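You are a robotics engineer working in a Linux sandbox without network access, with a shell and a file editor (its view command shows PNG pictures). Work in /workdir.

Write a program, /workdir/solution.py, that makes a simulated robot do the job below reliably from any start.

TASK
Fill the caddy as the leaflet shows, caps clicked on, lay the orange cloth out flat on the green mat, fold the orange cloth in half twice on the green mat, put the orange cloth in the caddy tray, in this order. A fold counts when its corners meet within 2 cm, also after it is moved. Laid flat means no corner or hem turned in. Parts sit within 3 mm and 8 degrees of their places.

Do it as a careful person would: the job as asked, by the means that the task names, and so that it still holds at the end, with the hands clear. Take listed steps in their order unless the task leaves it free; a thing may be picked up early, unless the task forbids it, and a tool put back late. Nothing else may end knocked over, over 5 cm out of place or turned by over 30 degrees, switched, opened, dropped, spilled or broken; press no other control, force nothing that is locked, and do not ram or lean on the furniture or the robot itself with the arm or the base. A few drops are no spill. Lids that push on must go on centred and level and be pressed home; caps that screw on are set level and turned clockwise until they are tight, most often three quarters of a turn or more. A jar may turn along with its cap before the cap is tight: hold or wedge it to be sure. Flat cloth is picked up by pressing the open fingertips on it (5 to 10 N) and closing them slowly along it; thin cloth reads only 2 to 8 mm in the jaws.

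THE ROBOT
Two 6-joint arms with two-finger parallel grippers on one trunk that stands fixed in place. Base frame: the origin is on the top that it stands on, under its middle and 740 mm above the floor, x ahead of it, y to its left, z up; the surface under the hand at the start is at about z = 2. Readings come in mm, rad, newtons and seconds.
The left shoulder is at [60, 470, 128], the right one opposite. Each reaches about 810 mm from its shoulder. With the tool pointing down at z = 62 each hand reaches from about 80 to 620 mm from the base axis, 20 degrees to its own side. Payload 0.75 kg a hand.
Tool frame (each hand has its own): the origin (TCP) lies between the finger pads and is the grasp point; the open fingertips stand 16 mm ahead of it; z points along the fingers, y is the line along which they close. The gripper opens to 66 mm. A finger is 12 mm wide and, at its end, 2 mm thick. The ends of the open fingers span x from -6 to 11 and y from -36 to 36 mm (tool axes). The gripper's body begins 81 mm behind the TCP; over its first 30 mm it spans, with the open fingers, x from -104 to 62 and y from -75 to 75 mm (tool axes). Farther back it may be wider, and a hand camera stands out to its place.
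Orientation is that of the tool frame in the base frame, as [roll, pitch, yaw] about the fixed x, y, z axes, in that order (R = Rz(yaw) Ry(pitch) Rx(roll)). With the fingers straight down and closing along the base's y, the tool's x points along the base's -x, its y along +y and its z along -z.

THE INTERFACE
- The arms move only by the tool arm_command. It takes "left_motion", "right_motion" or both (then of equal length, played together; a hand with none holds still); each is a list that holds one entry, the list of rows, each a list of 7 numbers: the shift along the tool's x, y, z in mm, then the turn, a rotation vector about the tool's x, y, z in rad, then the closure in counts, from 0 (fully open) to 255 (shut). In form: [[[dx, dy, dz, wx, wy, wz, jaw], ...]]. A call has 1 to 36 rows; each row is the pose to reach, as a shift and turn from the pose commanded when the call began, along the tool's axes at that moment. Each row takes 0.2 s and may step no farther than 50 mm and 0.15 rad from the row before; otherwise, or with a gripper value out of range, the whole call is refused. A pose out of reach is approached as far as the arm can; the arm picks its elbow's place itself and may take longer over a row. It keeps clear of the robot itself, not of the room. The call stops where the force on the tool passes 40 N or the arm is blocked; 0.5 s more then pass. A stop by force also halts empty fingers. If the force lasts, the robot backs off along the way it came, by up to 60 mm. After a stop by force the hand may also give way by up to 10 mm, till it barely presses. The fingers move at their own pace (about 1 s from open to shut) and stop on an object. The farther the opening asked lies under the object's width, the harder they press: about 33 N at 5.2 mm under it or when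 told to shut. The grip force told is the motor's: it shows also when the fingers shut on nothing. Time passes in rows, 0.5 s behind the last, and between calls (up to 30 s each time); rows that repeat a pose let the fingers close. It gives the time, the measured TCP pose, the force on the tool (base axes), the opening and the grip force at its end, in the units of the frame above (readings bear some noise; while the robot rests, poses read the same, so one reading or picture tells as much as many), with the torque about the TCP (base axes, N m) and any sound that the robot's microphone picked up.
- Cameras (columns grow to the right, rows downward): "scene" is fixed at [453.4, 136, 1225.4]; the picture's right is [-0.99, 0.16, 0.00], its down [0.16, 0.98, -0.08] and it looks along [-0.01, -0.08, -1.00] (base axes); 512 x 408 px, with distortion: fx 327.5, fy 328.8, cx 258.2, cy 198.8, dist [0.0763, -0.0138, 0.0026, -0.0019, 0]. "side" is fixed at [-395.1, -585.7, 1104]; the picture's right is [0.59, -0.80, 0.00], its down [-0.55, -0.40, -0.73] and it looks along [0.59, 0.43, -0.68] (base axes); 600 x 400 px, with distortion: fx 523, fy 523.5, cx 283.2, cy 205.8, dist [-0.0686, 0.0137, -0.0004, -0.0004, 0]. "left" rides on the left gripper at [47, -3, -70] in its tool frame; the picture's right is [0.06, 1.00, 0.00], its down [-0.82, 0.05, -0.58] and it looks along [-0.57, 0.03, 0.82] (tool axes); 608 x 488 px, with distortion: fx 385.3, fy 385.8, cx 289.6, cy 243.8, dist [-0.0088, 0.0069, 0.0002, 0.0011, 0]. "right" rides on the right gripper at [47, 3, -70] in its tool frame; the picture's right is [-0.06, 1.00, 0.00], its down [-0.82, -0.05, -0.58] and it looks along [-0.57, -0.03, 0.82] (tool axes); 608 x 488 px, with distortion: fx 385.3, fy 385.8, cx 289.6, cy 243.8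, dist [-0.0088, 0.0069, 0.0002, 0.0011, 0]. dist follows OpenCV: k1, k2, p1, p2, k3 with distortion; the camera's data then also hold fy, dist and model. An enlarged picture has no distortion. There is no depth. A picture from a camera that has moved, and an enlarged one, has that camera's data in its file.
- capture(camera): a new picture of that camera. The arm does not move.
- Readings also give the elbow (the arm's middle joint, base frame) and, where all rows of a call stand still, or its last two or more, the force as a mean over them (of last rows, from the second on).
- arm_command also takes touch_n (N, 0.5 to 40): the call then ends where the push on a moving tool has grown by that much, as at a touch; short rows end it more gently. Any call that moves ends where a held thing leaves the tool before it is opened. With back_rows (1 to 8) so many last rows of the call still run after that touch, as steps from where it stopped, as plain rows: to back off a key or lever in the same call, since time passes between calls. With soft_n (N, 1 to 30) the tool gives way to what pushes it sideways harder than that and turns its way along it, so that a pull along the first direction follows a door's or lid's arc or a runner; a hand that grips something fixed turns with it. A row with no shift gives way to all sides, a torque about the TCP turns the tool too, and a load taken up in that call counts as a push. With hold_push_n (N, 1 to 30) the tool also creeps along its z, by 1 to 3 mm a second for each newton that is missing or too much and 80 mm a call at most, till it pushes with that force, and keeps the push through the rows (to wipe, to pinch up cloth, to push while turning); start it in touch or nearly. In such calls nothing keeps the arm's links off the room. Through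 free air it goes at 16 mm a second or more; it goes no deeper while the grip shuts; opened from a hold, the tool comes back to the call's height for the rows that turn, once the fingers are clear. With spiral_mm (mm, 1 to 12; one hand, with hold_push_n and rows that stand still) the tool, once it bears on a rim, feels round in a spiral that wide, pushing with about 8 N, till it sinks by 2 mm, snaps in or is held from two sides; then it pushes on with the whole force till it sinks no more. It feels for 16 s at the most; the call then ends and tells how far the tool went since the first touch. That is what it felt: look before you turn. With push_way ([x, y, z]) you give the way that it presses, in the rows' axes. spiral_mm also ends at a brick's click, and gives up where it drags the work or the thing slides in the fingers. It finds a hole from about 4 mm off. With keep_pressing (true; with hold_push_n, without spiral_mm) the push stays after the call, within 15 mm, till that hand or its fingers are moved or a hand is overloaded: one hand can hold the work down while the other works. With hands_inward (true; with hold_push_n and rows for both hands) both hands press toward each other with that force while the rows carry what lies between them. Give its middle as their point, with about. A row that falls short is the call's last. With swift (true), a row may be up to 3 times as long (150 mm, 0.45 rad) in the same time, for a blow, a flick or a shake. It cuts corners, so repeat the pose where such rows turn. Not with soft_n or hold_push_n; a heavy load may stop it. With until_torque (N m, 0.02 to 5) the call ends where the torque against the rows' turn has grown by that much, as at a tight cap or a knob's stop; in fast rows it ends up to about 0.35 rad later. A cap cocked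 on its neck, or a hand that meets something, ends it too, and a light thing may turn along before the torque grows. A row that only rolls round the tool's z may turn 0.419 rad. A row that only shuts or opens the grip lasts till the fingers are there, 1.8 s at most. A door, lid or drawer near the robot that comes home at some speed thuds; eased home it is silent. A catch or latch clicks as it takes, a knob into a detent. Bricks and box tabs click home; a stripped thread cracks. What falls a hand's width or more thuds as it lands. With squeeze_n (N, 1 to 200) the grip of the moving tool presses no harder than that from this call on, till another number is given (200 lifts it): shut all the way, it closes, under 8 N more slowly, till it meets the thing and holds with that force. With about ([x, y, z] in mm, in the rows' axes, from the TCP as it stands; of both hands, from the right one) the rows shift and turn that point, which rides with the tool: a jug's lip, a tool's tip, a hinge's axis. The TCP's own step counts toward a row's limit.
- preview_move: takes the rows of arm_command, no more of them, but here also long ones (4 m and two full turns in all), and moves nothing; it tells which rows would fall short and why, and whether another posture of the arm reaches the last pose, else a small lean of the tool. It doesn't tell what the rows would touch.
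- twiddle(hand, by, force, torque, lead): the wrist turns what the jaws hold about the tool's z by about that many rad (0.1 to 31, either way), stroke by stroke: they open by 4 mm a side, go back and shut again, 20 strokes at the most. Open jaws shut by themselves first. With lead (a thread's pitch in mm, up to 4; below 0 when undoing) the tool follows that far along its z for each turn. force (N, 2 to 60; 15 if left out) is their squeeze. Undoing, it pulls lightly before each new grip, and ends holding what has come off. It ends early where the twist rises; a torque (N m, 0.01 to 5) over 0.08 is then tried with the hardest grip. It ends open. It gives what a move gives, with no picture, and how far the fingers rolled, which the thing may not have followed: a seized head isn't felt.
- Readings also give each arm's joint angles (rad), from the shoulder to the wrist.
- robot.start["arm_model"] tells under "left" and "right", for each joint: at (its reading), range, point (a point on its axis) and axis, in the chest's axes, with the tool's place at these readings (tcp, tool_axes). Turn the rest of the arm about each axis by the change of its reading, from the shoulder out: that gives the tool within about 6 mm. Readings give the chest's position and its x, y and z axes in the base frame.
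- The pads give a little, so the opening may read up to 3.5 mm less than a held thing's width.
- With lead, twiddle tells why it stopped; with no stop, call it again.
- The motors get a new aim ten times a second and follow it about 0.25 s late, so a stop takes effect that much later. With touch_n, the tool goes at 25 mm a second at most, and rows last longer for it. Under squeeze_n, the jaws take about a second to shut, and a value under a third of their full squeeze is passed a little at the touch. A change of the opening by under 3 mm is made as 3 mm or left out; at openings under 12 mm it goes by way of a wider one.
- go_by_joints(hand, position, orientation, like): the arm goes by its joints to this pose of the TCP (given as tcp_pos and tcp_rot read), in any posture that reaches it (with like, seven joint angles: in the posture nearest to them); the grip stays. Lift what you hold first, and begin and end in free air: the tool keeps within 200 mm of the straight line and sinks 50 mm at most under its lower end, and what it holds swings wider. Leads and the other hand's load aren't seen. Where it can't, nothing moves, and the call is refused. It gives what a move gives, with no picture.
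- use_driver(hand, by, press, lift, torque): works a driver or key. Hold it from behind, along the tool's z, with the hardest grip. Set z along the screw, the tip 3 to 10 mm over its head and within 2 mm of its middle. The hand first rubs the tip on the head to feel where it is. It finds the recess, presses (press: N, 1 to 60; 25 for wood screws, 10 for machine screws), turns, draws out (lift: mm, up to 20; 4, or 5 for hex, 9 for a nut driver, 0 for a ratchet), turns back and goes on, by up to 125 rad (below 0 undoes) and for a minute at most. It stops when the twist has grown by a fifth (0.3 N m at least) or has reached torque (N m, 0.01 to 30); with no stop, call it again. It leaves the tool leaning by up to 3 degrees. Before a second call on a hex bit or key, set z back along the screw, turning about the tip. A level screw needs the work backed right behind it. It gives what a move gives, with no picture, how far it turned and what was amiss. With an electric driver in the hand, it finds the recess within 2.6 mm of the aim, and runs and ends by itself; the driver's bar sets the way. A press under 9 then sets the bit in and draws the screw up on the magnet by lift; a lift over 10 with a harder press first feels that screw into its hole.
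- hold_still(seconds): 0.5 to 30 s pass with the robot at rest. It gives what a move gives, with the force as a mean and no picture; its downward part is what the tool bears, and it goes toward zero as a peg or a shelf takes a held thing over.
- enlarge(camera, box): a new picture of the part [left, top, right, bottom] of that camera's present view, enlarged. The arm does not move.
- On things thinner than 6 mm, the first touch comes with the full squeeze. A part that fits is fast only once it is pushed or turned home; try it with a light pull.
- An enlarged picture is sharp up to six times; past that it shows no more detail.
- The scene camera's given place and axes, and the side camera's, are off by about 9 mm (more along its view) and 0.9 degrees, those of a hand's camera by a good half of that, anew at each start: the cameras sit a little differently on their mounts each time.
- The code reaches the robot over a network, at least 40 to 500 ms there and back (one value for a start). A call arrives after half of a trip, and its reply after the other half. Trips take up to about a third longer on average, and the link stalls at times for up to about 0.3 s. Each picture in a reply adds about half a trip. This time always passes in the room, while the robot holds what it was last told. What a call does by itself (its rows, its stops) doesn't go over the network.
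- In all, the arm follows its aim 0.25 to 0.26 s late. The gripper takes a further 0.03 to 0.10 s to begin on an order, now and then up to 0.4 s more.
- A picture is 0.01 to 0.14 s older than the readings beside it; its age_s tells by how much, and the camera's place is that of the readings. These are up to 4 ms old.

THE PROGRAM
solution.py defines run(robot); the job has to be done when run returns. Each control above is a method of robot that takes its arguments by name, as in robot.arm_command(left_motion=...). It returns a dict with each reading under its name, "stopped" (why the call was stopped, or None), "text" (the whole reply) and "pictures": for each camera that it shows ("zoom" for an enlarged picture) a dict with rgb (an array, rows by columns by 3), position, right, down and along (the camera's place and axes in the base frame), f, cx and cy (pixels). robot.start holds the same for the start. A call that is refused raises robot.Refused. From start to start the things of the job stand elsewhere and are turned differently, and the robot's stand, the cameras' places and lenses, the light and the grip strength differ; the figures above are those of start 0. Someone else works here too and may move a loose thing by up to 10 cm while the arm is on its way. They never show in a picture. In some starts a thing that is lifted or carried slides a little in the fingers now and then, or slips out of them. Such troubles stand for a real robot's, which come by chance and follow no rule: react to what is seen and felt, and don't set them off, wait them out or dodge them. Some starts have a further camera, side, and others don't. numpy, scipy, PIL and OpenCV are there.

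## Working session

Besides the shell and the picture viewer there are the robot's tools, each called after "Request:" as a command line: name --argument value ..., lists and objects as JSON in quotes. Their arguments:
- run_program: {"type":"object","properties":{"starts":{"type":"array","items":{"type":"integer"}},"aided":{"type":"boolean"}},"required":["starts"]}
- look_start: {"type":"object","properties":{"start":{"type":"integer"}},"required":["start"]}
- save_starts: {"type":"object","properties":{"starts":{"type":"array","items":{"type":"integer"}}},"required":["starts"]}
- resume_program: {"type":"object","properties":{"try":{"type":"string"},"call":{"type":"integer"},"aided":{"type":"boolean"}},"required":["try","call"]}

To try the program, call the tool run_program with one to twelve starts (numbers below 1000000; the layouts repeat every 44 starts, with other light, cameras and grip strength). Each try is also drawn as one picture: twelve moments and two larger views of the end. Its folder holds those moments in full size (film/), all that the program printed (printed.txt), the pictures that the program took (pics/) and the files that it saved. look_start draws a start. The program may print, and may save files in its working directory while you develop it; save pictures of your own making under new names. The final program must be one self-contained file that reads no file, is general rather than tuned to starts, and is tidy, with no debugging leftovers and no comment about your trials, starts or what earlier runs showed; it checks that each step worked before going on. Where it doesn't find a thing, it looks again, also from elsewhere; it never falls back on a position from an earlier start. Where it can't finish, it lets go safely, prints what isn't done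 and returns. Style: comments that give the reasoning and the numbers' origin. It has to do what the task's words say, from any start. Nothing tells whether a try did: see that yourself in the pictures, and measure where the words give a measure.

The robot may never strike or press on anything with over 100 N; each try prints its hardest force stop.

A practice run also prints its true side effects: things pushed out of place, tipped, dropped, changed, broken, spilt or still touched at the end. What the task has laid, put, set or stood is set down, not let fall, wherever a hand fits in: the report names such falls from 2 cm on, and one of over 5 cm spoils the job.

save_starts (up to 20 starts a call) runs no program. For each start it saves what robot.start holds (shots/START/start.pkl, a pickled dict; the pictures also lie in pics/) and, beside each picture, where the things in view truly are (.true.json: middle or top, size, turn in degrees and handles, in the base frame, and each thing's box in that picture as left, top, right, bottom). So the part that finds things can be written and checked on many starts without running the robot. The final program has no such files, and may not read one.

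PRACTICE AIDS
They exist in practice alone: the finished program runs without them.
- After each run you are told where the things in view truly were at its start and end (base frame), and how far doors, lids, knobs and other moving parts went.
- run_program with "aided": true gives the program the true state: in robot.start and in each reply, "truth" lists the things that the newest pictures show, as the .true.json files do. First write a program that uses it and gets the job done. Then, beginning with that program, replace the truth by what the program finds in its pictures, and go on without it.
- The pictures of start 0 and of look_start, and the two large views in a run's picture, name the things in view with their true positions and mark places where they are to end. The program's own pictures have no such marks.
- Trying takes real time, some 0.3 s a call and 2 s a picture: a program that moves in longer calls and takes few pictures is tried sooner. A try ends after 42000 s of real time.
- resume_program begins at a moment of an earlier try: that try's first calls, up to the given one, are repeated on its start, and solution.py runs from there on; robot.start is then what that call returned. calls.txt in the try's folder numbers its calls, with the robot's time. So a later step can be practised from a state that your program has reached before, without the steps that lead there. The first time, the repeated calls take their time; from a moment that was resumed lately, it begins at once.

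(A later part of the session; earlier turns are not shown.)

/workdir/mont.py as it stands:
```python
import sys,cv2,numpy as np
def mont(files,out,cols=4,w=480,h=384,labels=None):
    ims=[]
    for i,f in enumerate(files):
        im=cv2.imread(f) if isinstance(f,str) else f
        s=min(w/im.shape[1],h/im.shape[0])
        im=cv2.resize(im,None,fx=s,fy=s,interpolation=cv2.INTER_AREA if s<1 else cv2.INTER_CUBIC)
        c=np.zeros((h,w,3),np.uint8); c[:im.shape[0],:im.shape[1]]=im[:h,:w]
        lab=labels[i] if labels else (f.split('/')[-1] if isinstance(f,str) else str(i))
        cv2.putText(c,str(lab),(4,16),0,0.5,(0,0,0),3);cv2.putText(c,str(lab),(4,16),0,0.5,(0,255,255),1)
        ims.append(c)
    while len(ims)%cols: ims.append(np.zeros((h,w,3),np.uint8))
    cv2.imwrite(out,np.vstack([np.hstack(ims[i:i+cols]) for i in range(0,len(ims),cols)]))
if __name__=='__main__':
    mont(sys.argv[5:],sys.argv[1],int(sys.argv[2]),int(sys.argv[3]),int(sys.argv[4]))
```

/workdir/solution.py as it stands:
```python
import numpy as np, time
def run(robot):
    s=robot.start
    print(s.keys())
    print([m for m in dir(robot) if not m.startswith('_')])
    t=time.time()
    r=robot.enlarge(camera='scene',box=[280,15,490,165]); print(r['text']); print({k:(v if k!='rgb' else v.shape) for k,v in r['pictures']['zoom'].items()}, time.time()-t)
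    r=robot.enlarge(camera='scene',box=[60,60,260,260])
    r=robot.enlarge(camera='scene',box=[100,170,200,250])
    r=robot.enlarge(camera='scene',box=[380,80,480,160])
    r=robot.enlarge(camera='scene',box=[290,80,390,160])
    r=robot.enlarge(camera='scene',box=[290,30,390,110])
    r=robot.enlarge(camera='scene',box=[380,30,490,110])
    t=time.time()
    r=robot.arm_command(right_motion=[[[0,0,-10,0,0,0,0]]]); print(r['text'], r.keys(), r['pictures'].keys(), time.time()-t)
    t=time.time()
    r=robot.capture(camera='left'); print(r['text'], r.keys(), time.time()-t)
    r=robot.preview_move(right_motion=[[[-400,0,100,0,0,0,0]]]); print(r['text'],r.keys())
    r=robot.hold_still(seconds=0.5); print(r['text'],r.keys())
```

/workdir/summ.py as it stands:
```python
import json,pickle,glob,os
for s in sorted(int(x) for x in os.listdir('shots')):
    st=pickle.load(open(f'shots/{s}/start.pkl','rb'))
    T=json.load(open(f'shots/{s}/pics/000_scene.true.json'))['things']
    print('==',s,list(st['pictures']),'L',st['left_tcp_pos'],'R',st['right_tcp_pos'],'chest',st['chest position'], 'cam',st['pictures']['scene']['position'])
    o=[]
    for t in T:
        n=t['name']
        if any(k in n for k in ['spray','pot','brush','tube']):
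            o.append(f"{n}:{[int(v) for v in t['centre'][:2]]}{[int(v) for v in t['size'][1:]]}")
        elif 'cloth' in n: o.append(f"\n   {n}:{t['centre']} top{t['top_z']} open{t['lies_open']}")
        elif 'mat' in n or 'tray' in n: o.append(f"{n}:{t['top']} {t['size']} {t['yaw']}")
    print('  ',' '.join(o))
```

Request:
run_program --starts '[10]' --aided true

```text
start 10: the program ran to its end; ended at 5 s after 11 calls; force stops 0; side effects: none; picture: runs/004_start10/film.png
truly, at the start (base frame, mm): screen spray middle [661.0, 253.0, 45.0], turned -46.0 degrees; putty pot middle [625.0, -15.0, 22.0], turned 48.0 degrees; red dust brush middle [581.0, 103.0, 39.0], turned -122.0 degrees; yellow swab tube middle [577.0, 416.0, 35.0], turned 78.0 degrees; teal spray cap middle [543.0, 273.0, 13.0], turned -173.0 degrees; purple pot cap middle [538.0, 167.0, 5.0], turned 30.0 degrees; black tube cap middle [475.0, 413.0, 7.0], turned -12.0 degrees; orange cloth middle [324.0, -454.0, 23.0], its own corners [[289.0, -455.0, 1.0], [329.0, -543.0, 1.0], [270.0, -472.0, 40.0], [378.0, -355.0, 2.0]], 19% lying open; green mat top [374.0, -90.0, 2.0], turned -90.0 degrees; caddy tray top [306.0, 230.0, 4.0], turned -90.0 degrees; test charger middle [345.0, 745.0, 19.0], turned -90.0 degrees; yellow mended phone middle [467.0, 705.0, 77.0], turned -90.0 degrees; blue mended phone middle [467.0, 785.0, 77.0], turned -90.0 degrees; green mended phone middle [467.0, 625.0, 77.0], turned -90.0 degrees; white mended phone middle [467.0, 865.0, 77.0], turned -90.0 degrees; black mended phone middle [467.0, 545.0, 77.0], turned -90.0 degrees
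truly, at the end (base frame, mm): screen spray middle [661.0, 253.0, 45.0], turned -46.0 degrees; putty pot middle [625.0, -15.0, 22.0], turned 48.0 degrees; red dust brush middle [581.0, 103.0, 39.0], turned -122.0 degrees; yellow swab tube middle [577.0, 416.0, 35.0], turned 78.0 degrees; teal spray cap middle [543.0, 273.0, 13.0], turned -173.0 degrees; purple pot cap middle [538.0, 167.0, 5.0], turned 30.0 degrees; black tube cap middle [475.0, 413.0, 7.0], turned -12.0 degrees; orange cloth middle [324.0, -454.0, 23.0], its own corners [[289.0, -455.0, 1.0], [329.0, -543.0, 1.0], [270.0, -472.0, 40.0], [378.0, -355.0, 2.0]], 19% lying open; green mat top [374.0, -90.0, 2.0], turned -90.0 degrees; caddy tray top [306.0, 230.0, 4.0], turned -90.0 degrees; test charger middle [345.0, 745.0, 19.0], turned -90.0 degrees; yellow mended phone middle [467.0, 705.0, 77.0], turned -90.0 degrees; blue mended phone middle [467.0, 785.0, 77.0], turned -90.0 degrees; green mended phone middle [467.0, 625.0, 77.0], turned -90.0 degrees; white mended phone middle [467.0, 865.0, 77.0], turned -90.0 degrees; black mended phone middle [467.0, 545.0, 77.0], turned -90.0 degrees
s: [-0.771, 0.031, 0.0, 1.527, 0.0, 1.611, -0.766]
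left_elbow: [109.1, 518.0, 426.1]
right_tcp_pos: [330.2, -120.7, 221.1]
right_tcp_rot: [-3.124, -0.014, -3.135]
right_wrist_force: [-3.0, -3.6, -2.7]
right_torque: [0.04, -0.04, 0.0]
right_width: 65.9
right_finger_force: 0.1
right_joint angles: [0.913, 0.307, 0.0, 1.182, 0.0, 1.677, 0.904]
right_elbow: [150.2, -354.0, 396.0]
right joints allow a turn about the tool's z of: [2.094, -3.84]
chest position: [0.0, -0.0, 127.8]
chest axes: [[1.0, 0.0, 0.0], [0.0, 1.0, 0.0], [0.0, 0.0, 1.0]] dict_keys(['stopped', 'text', 'time_s', 'left_tcp_pos', 'left_tcp_rot', 'left_wrist_force', 'left_torque', 'left_width', 'left_finger_force', 'left_joint angles', 'left_elbow', 'right_tcp_pos', 'right_tcp_rot', 'right_wrist_force', 'right_torque', 'right_width', 'right_finger_force', 'right_joint angles', 'right_elbow', "right joints allow a turn about the tool's z of", 'chest position', 'chest axes', 'truth', 'pictures']) dict_keys([]) 4.244049787521362
taken dict_keys(['stopped', 'text', 'taken', 'truth', 'pictures']) 1.6288812160491943
right hand would fall short: row 1 (row 1: the arm is stretched; short by 264.0 mm and 0.0 rad; no clear posture reaches the last pose from here) dict_keys(['stopped', 'text', 'right hand would fall short', 'truth', 'pictures'])
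time_s: 4.5
left_tcp_pos: [320.7, 723.0, 230.4]
left_tcp_rot: [-3.122, -0.019, -3.137]
left_wrist_force: [-1.3, -0.6, -1.0]
left_mean force: [-0.49, -0.72, -0.71]
left_torque: [0.06, -0.02, 0.01]
left_width: 65.9
left_finger_force: 0.0
left_joint angles: [-0.771, 0.031, 0.0, 1.527, 0.0, 1.611, -0.766]
left_elbow: [109.1, 518.0, 426.1]
right_tcp_pos: [330.2, -120.6, 221.6]
right_tcp_rot: [-3.124, -0.014, -3.135]
right_wrist_force: [-2.5, -2.7, -2.7]
right_mean force: [-3.11, -3.96, -3.06]
right_torque: [0.11, -0.02, -0.04]
right_width: 65.9
right_finger_force: 0.1
right_joint angles: [0.913, 0.307, 0.0, 1.18, 0.0, 1.677, 0.904]
right_elbow: [150.2, -354.0, 396.0]
chest position: [0.0, -0.0, 127.8]
chest axes: [[1.0, 0.0, 0.0], [0.0, 1.0, 0.0], [0.0, 0.0, 1.0]] dict_keys(['stopped', 'text', 'time_s', 'left_tcp_pos', 'left_tcp_rot', 'left_wrist_force', 'left_mean force', 'left_torque', 'left_width', 'left_finger_force', 'left_joint angles', 'left_elbow', 'right_tcp_pos', 'right_tcp_rot', 'right_wrist_force', 'right_mean force', 'right_torque', 'right_width', 'right_finger_force', 'right_joint angles', 'right_elbow', 'chest position', 'chest axes', 'truth', 'pictures'])
```

```bash
cd /workdir; ls -R runs/004_start10 | head -60; cat runs/004_start10/calls.txt; head -30 runs/004_start10/printed.txt
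```

```text
runs/004_start10:
calls.txt
film
film.png
pics
printed.txt
solution.py

runs/004_start10/film:
00_0s.png
01_0s.png
02_0s.png
03_0s.png
04_0s.png
05_0s.png
06_5s.png
07_5s.png
08_5s.png
09_5s.png
10_5s.png
11_5s.png

runs/004_start10/pics:
000_left.json
000_left.png
000_right.json
000_right.png
000_scene.json
000_scene.png
000_side.json
000_side.png
001_zoom.json
001_zoom.png
002_zoom.json
002_zoom.png
003_zoom.json
003_zoom.png
004_zoom.json
004_zoom.png
005_zoom.json
005_zoom.png
006_zoom.json
006_zoom.png
007_zoom.json
007_zoom.png
009_left.json
009_left.png
1 0.2 s enlarge
2 0.4 s enlarge
3 0.7 s enlarge
4 1.0 s enlarge
5 1.3 s enlarge
6 1.6 s enlarge
7 1.9 s enlarge
8 2.9 s arm_command
9 3.0 s capture
10 3.3 s preview_move
11 4.5 s hold_still
dict_keys(['stopped', 'text', 'time_s', 'left_tcp_pos', 'left_tcp_rot', 'left_wrist_force', 'left_torque', 'left_width', 'left_finger_force', 'left_joint angles', 'left_elbow', 'right_tcp_pos', 'right_tcp_rot', 'right_wrist_force', 'right_torque', 'right_width', 'right_finger_force', 'right_joint angles', 'right_elbow', 'chest position', 'chest axes', 'truth', 'pictures', 'arm_model'])
['Refused', 'start']
2.47 times; it has an f, cx and cy of its own
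{'position': array([  62.2,  -98.4, 1186.6]), 'right': array([ 0.0899, -0.996 ,  0.    ]), 'down': array([-0.9476, -0.0855, -0.3079]), 'along': array([ 0.3066,  0.0277, -0.9514]), 'f': 1232.5, 'cx': -53.9, 'cy': 470.8, 'age_s': 0.084, 'rgb': (410, 512, 3)} 1.414808988571167
time_s: 2.9
left_tcp_pos: [320.7, 723.0, 230.4]
left_tcp_rot: [-3.122, -0.019, -3.137]
left_wrist_force: [0.0, -1.0, -0.8]
left_torque: [0.09, -0.04, 0.0]
left_width: 65.9
left_finger_force: 0.1
left_joint angles: [-0.771, 0.031, 0.0, 1.527, 0.0, 1.611, -0.766]
left_elbow: [109.1, 518.0, 426.1]
right_tcp_pos: [330.2, -120.7, 221.1]
right_tcp_rot: [-3.124, -0.014, -3.135]
right_wrist_force: [-3.0, -3.6, -2.7]
right_torque: [0.04, -0.04, 0.0]
right_width: 65.9
right_finger_force: 0.1
right_joint angles: [0.913, 0.307, 0.0, 1.182, 0.0, 1.677, 0.904]
right_elbow: [150.2, -354.0, 396.0]
right joints allow a turn about the tool's z of: [2.094, -3.84]
chest position: [0.0, -0.0, 127.8]
chest axes: [[1.0, 0.0, 0.0], [0.0, 1.0, 0.0], [0.0, 0.0, 1.0]] dict_keys(['stopped', 'text', 'time_s', 'left_tcp_pos', 'left_tcp_rot', 'left_wrist_force', 'left_torque', 'left_width', 'left_finger_force', 'left_joint angles', 'left_elbow', 'right_tcp_pos', 'right_tcp_rot', 'right_wrist_force', 'right_torque', 'right_width', 'right_finger_force', 'right_joint angles', 'right_elbow', "right joints allow a turn about the tool's z of", 'chest position', 'chest axes', 'truth', 'pictures']) dict_keys([]) 4.244049787521362
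taken dict_keys(['stopped', 'text', 'taken', 'truth', 'pictures']) 1.6288812160491943
right hand would fall short: row 1 (row 1: the arm is stretched; short by 264.0 mm and 0.0 rad; no clear posture reaches the last pose from here) dict_keys(['stopped', 'text', 'right hand would fall short', 'truth', 'pictures'])
time_s: 4.5
left_tcp_pos: [320.7, 723.0, 230.4]
left_tcp_rot: [-3.122, -0.019, -3.137]
left_wrist_force: [-1.3, -0.6, -1.0]
```

```bash
cd /workdir; python3 mont.py v/a.png 3 640 512 runs/004_start10/pics/00{2,3,4,5,6,7}_zoom.png
```

```text
(no output)
```

View /workdir/v/a.png

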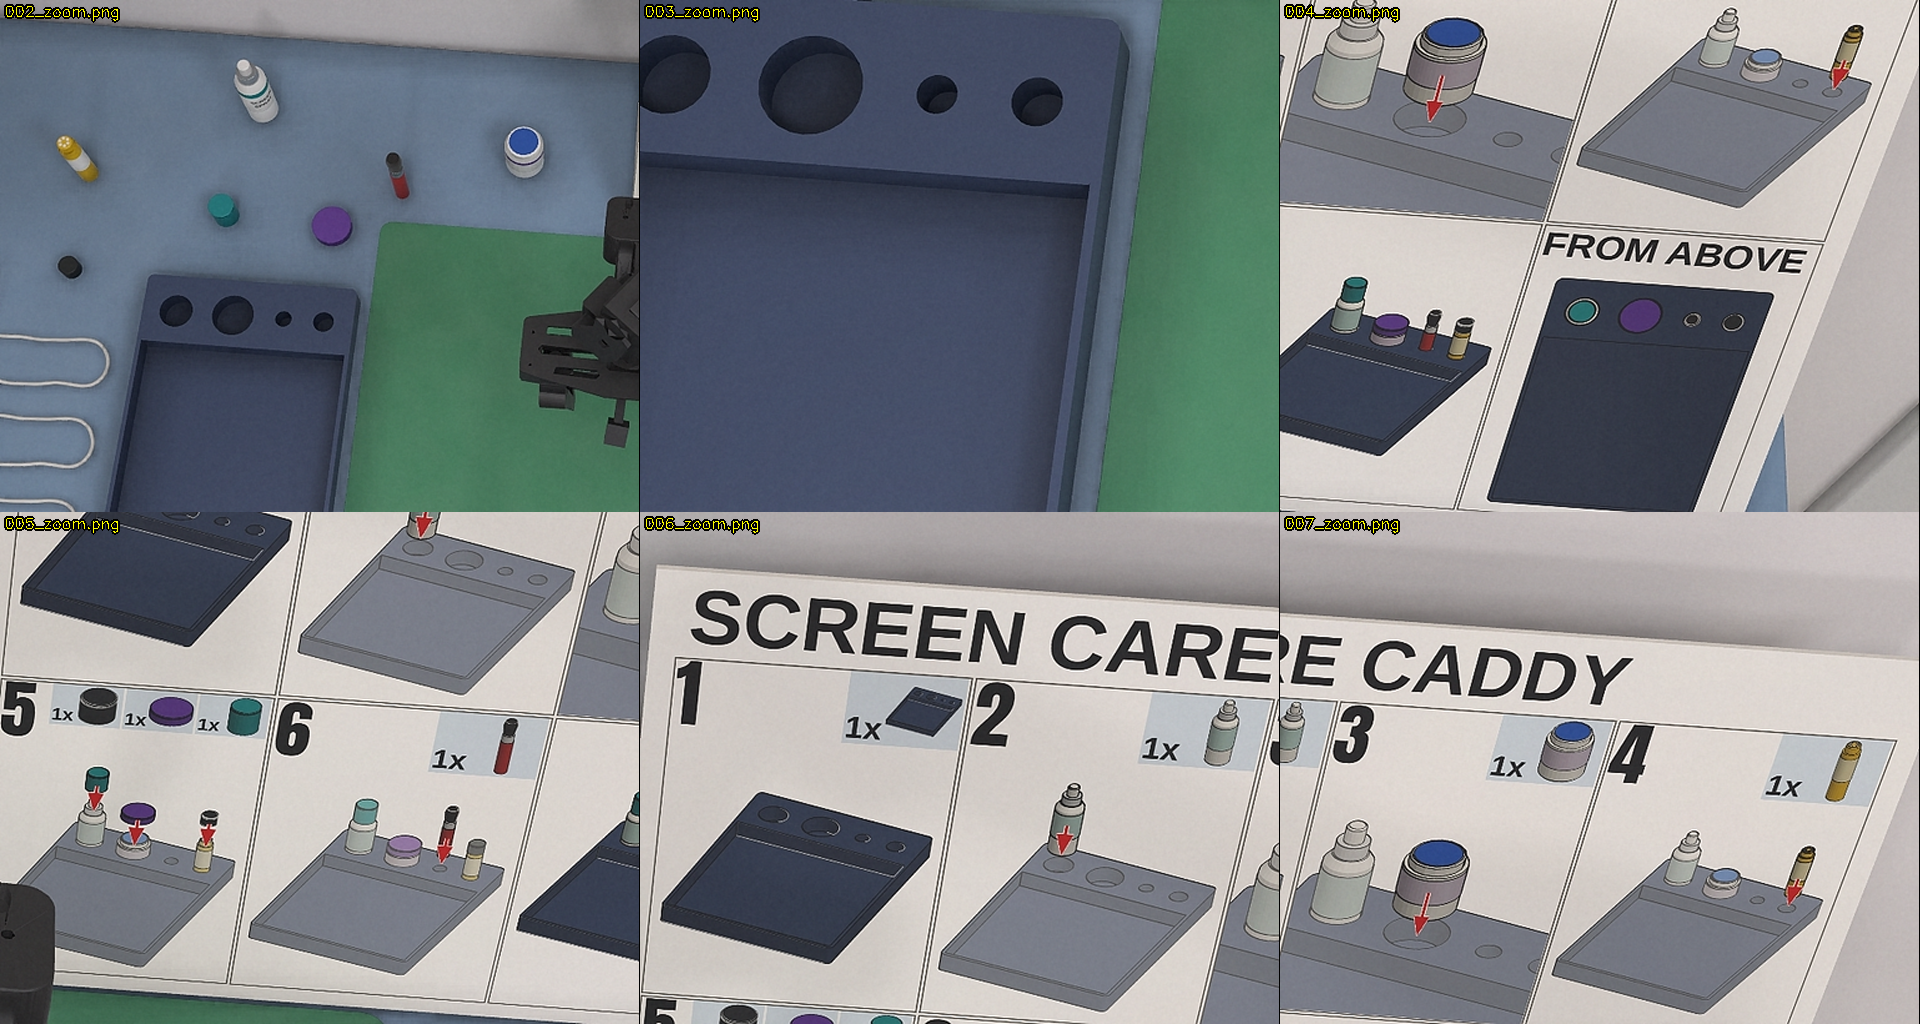

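```bash
cd /workdir
cat > base.py <<'E'
import numpy as np, time, pickle, cv2
from scipy.spatial.transform import Rotation as Rot
def rpy2R(r): return Rot.from_euler('xyz', r).as_matrix()
def R2rpy(R): return Rot.from_matrix(R).as_euler('xyz')
def rv(v): return Rot.from_rotvec(v).as_matrix()
def logR(R): return Rot.from_matrix(R).as_rotvec()
DOWN=np.diag([-1.,1,-1])
def toolR(az,tilt,spin=0):
    return rv([0,0,az])@rv([0,-tilt,0])@DOWN@rv([0,0,spin])
SH={'left':np.array([60,470.,128]),'right':np.array([60,-470.,128])}
def azim(h,p): return np.arctan2(p[1]-SH[h][1],p[0]-SH[h][0])
class Bot:
    def __init__(s,robot):
        s.r=robot; s.last=robot.start; s.log=[]; s.t0=time.time()
        s.cmd={h:s.pose(h) for h in SH}; s.jaw={h:0 for h in SH}
    def pose(s,h): return np.array(s.last[h+'_tcp_pos']),rpy2R(s.last[h+'_tcp_rot'])
    def rec(s,kind,r,**kw):
        if 'left_tcp_pos' in r: s.last=r
        d={k:v for k,v in r.items() if k!='pictures'}
        d['pics']={c:{k:v for k,v in p.items() if k!='rgb'} for c,p in r.get('pictures',{}).items()}
        d.update(kind=kind,wall=time.time()-s.t0,cmd=dict(s.cmd),n=len(s.log)+1,**kw); s.log.append(d)
        return r
    def save(s): pickle.dump((({k:v for k,v in s.r.start.items() if k!='pictures'}),s.log),open('log.pkl','wb'))
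    def joints(s,h,p,R,**kw):
        r=s.r.go_by_joints(hand=h,position=[float(v) for v in p],orientation=[float(v) for v in R2rpy(R)],**kw)
        s.cmd[h]=(np.array(p,float),R); return s.rec('joints',r,hand=h)
    def move(s,tg,step=45,turn=0.14,jaw=None,hold=0,**kw):
        n=1
        for h,(p,R) in tg.items():
            p0,R0=s.cmd[h]; n=max(n,int(np.ceil(np.linalg.norm(p-p0)/step)),int(np.ceil(np.linalg.norm(logR(R0.T@R))/turn)))
        a={}
        for h,(p,R) in tg.items():
            p0,R0=s.cmd[h]; d=R0.T@(np.array(p)-p0); w=logR(R0.T@R)
            if jaw and h in jaw: s.jaw[h]=jaw[h]
            rows=[[*(d*k/n),*(w*k/n),s.jaw[h]] for k in list(range(1,n+1))+[n]*hold]
            a[h+'_motion']=[[[float(x) for x in q] for q in rows]]
            s.cmd[h]=(np.array(p,float),R)
        r=s.r.arm_command(**a,**kw)
        return s.rec('move',r,hands=list(tg))
    def cap(s,c): return s.rec('cap',s.r.capture(camera=c),cam=c)['pictures'][c]
    def zoom(s,c,box): return s.rec('zoom',s.r.enlarge(camera=c,box=[int(v) for v in box]),cam=c)['pictures']['zoom']
    def show(s,h,tag=''):
        p,R=s.pose(h); pc,Rc=s.cmd[h]
        print(f"{len(s.log)} {tag} t={s.last['time_s']} wall={time.time()-s.t0:.0f} p={p.round(1)} p-cmd={(p-pc).round(1)} rot={np.degrees(logR(R@Rc.T)).round(2)} F={s.last[h+'_wrist_force']} w={s.last[h+'_width']} g={s.last[h+'_finger_force']} stop={s.last['stopped']}")
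def truth(r,name):
    T=r['truth']; T=T['things'] if isinstance(T,dict) else T
    return [t for t in T if t['name']==name][0]
def proj(c,P):
    P=np.atleast_2d(P)-c['position']; z=P@c['along']; x=P@c['right']/z; y=P@c['down']/z
    if 'dist' in c:
        k1,k2,p1,p2,k3=c['dist']; r2=x*x+y*y; g=1+k1*r2+k2*r2*r2+k3*r2**3
        x,y=x*g+2*p1*x*y+p2*(r2+2*x*x),y*g+p1*(r2+2*y*y)+2*p2*x*y
    return np.c_[c['f']*x+c['cx'],c.get('fy',c['f'])*y+c['cy']]
def zbox(c,P,half):
    u=proj(c,P)[0]; d=(np.array(P)-c['position'])@c['along']; k=half*c['f']/d; H,W=c['rgb'].shape[:2]
    return [max(0,u[0]-k*W/H),max(0,u[1]-k),min(W,u[0]+k*W/H),min(H,u[1]+k)]
E
cat > e1.py <<'E'
def run(robot):
    b=Bot(robot); h='left'
    print(type(robot.start['truth']), str(robot.start['truth'])[:600])
    try:
        p=np.array([330,420,260.]); b.joints(h,p,toolR(0,0)); b.show(h,'j'); print(b.last['text'])
        for (x,y,z,tilt,az) in [(330,400,260,0,0),(380,280,200,0,0),(380,280,200,0,-0.53),(440,280,150,0,-0.46),(440,280,150,0,0.5),(440,280,150,0,-1.5),(440,280,170,0.4,-0.46),(440,280,170,0.8,-0.46),(520,200,170,0.0,-0.53),(500,400,170,0.0,-0.16),(580,200,170,0.6,-0.48),(620,120,170,0.8,-0.56),(380,100,200,0.0,-0.3),(300,250,200,0.0,0.0),(380,280,200,0,0)]:
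            b.move({h:(np.array([x,y,z*1.]),toolR(az,tilt))}); b.show(h)
            b.cap(h)
        for d in [(1,0,0),(1,0,0),(1,0,0),(1,0,0),(1,0,0),(-1,0,0),(-1,0,0),(-1,0,0),(-1,0,0),(-1,0,0),(0,2,0),(0,2,0),(0,2,0),(0,-2,0),(0,-2,0),(0,-2,0),(0,0,2),(0,0,2),(0,0,2),(0,0,-2),(0,0,-2),(0,0,-2)]:
            b.move({h:(b.cmd[h][0]+d,b.cmd[h][1])}); b.show(h,str(d))
    finally: b.save()
E
cat base.py e1.py > solution.py
```

```text
(no output)
```

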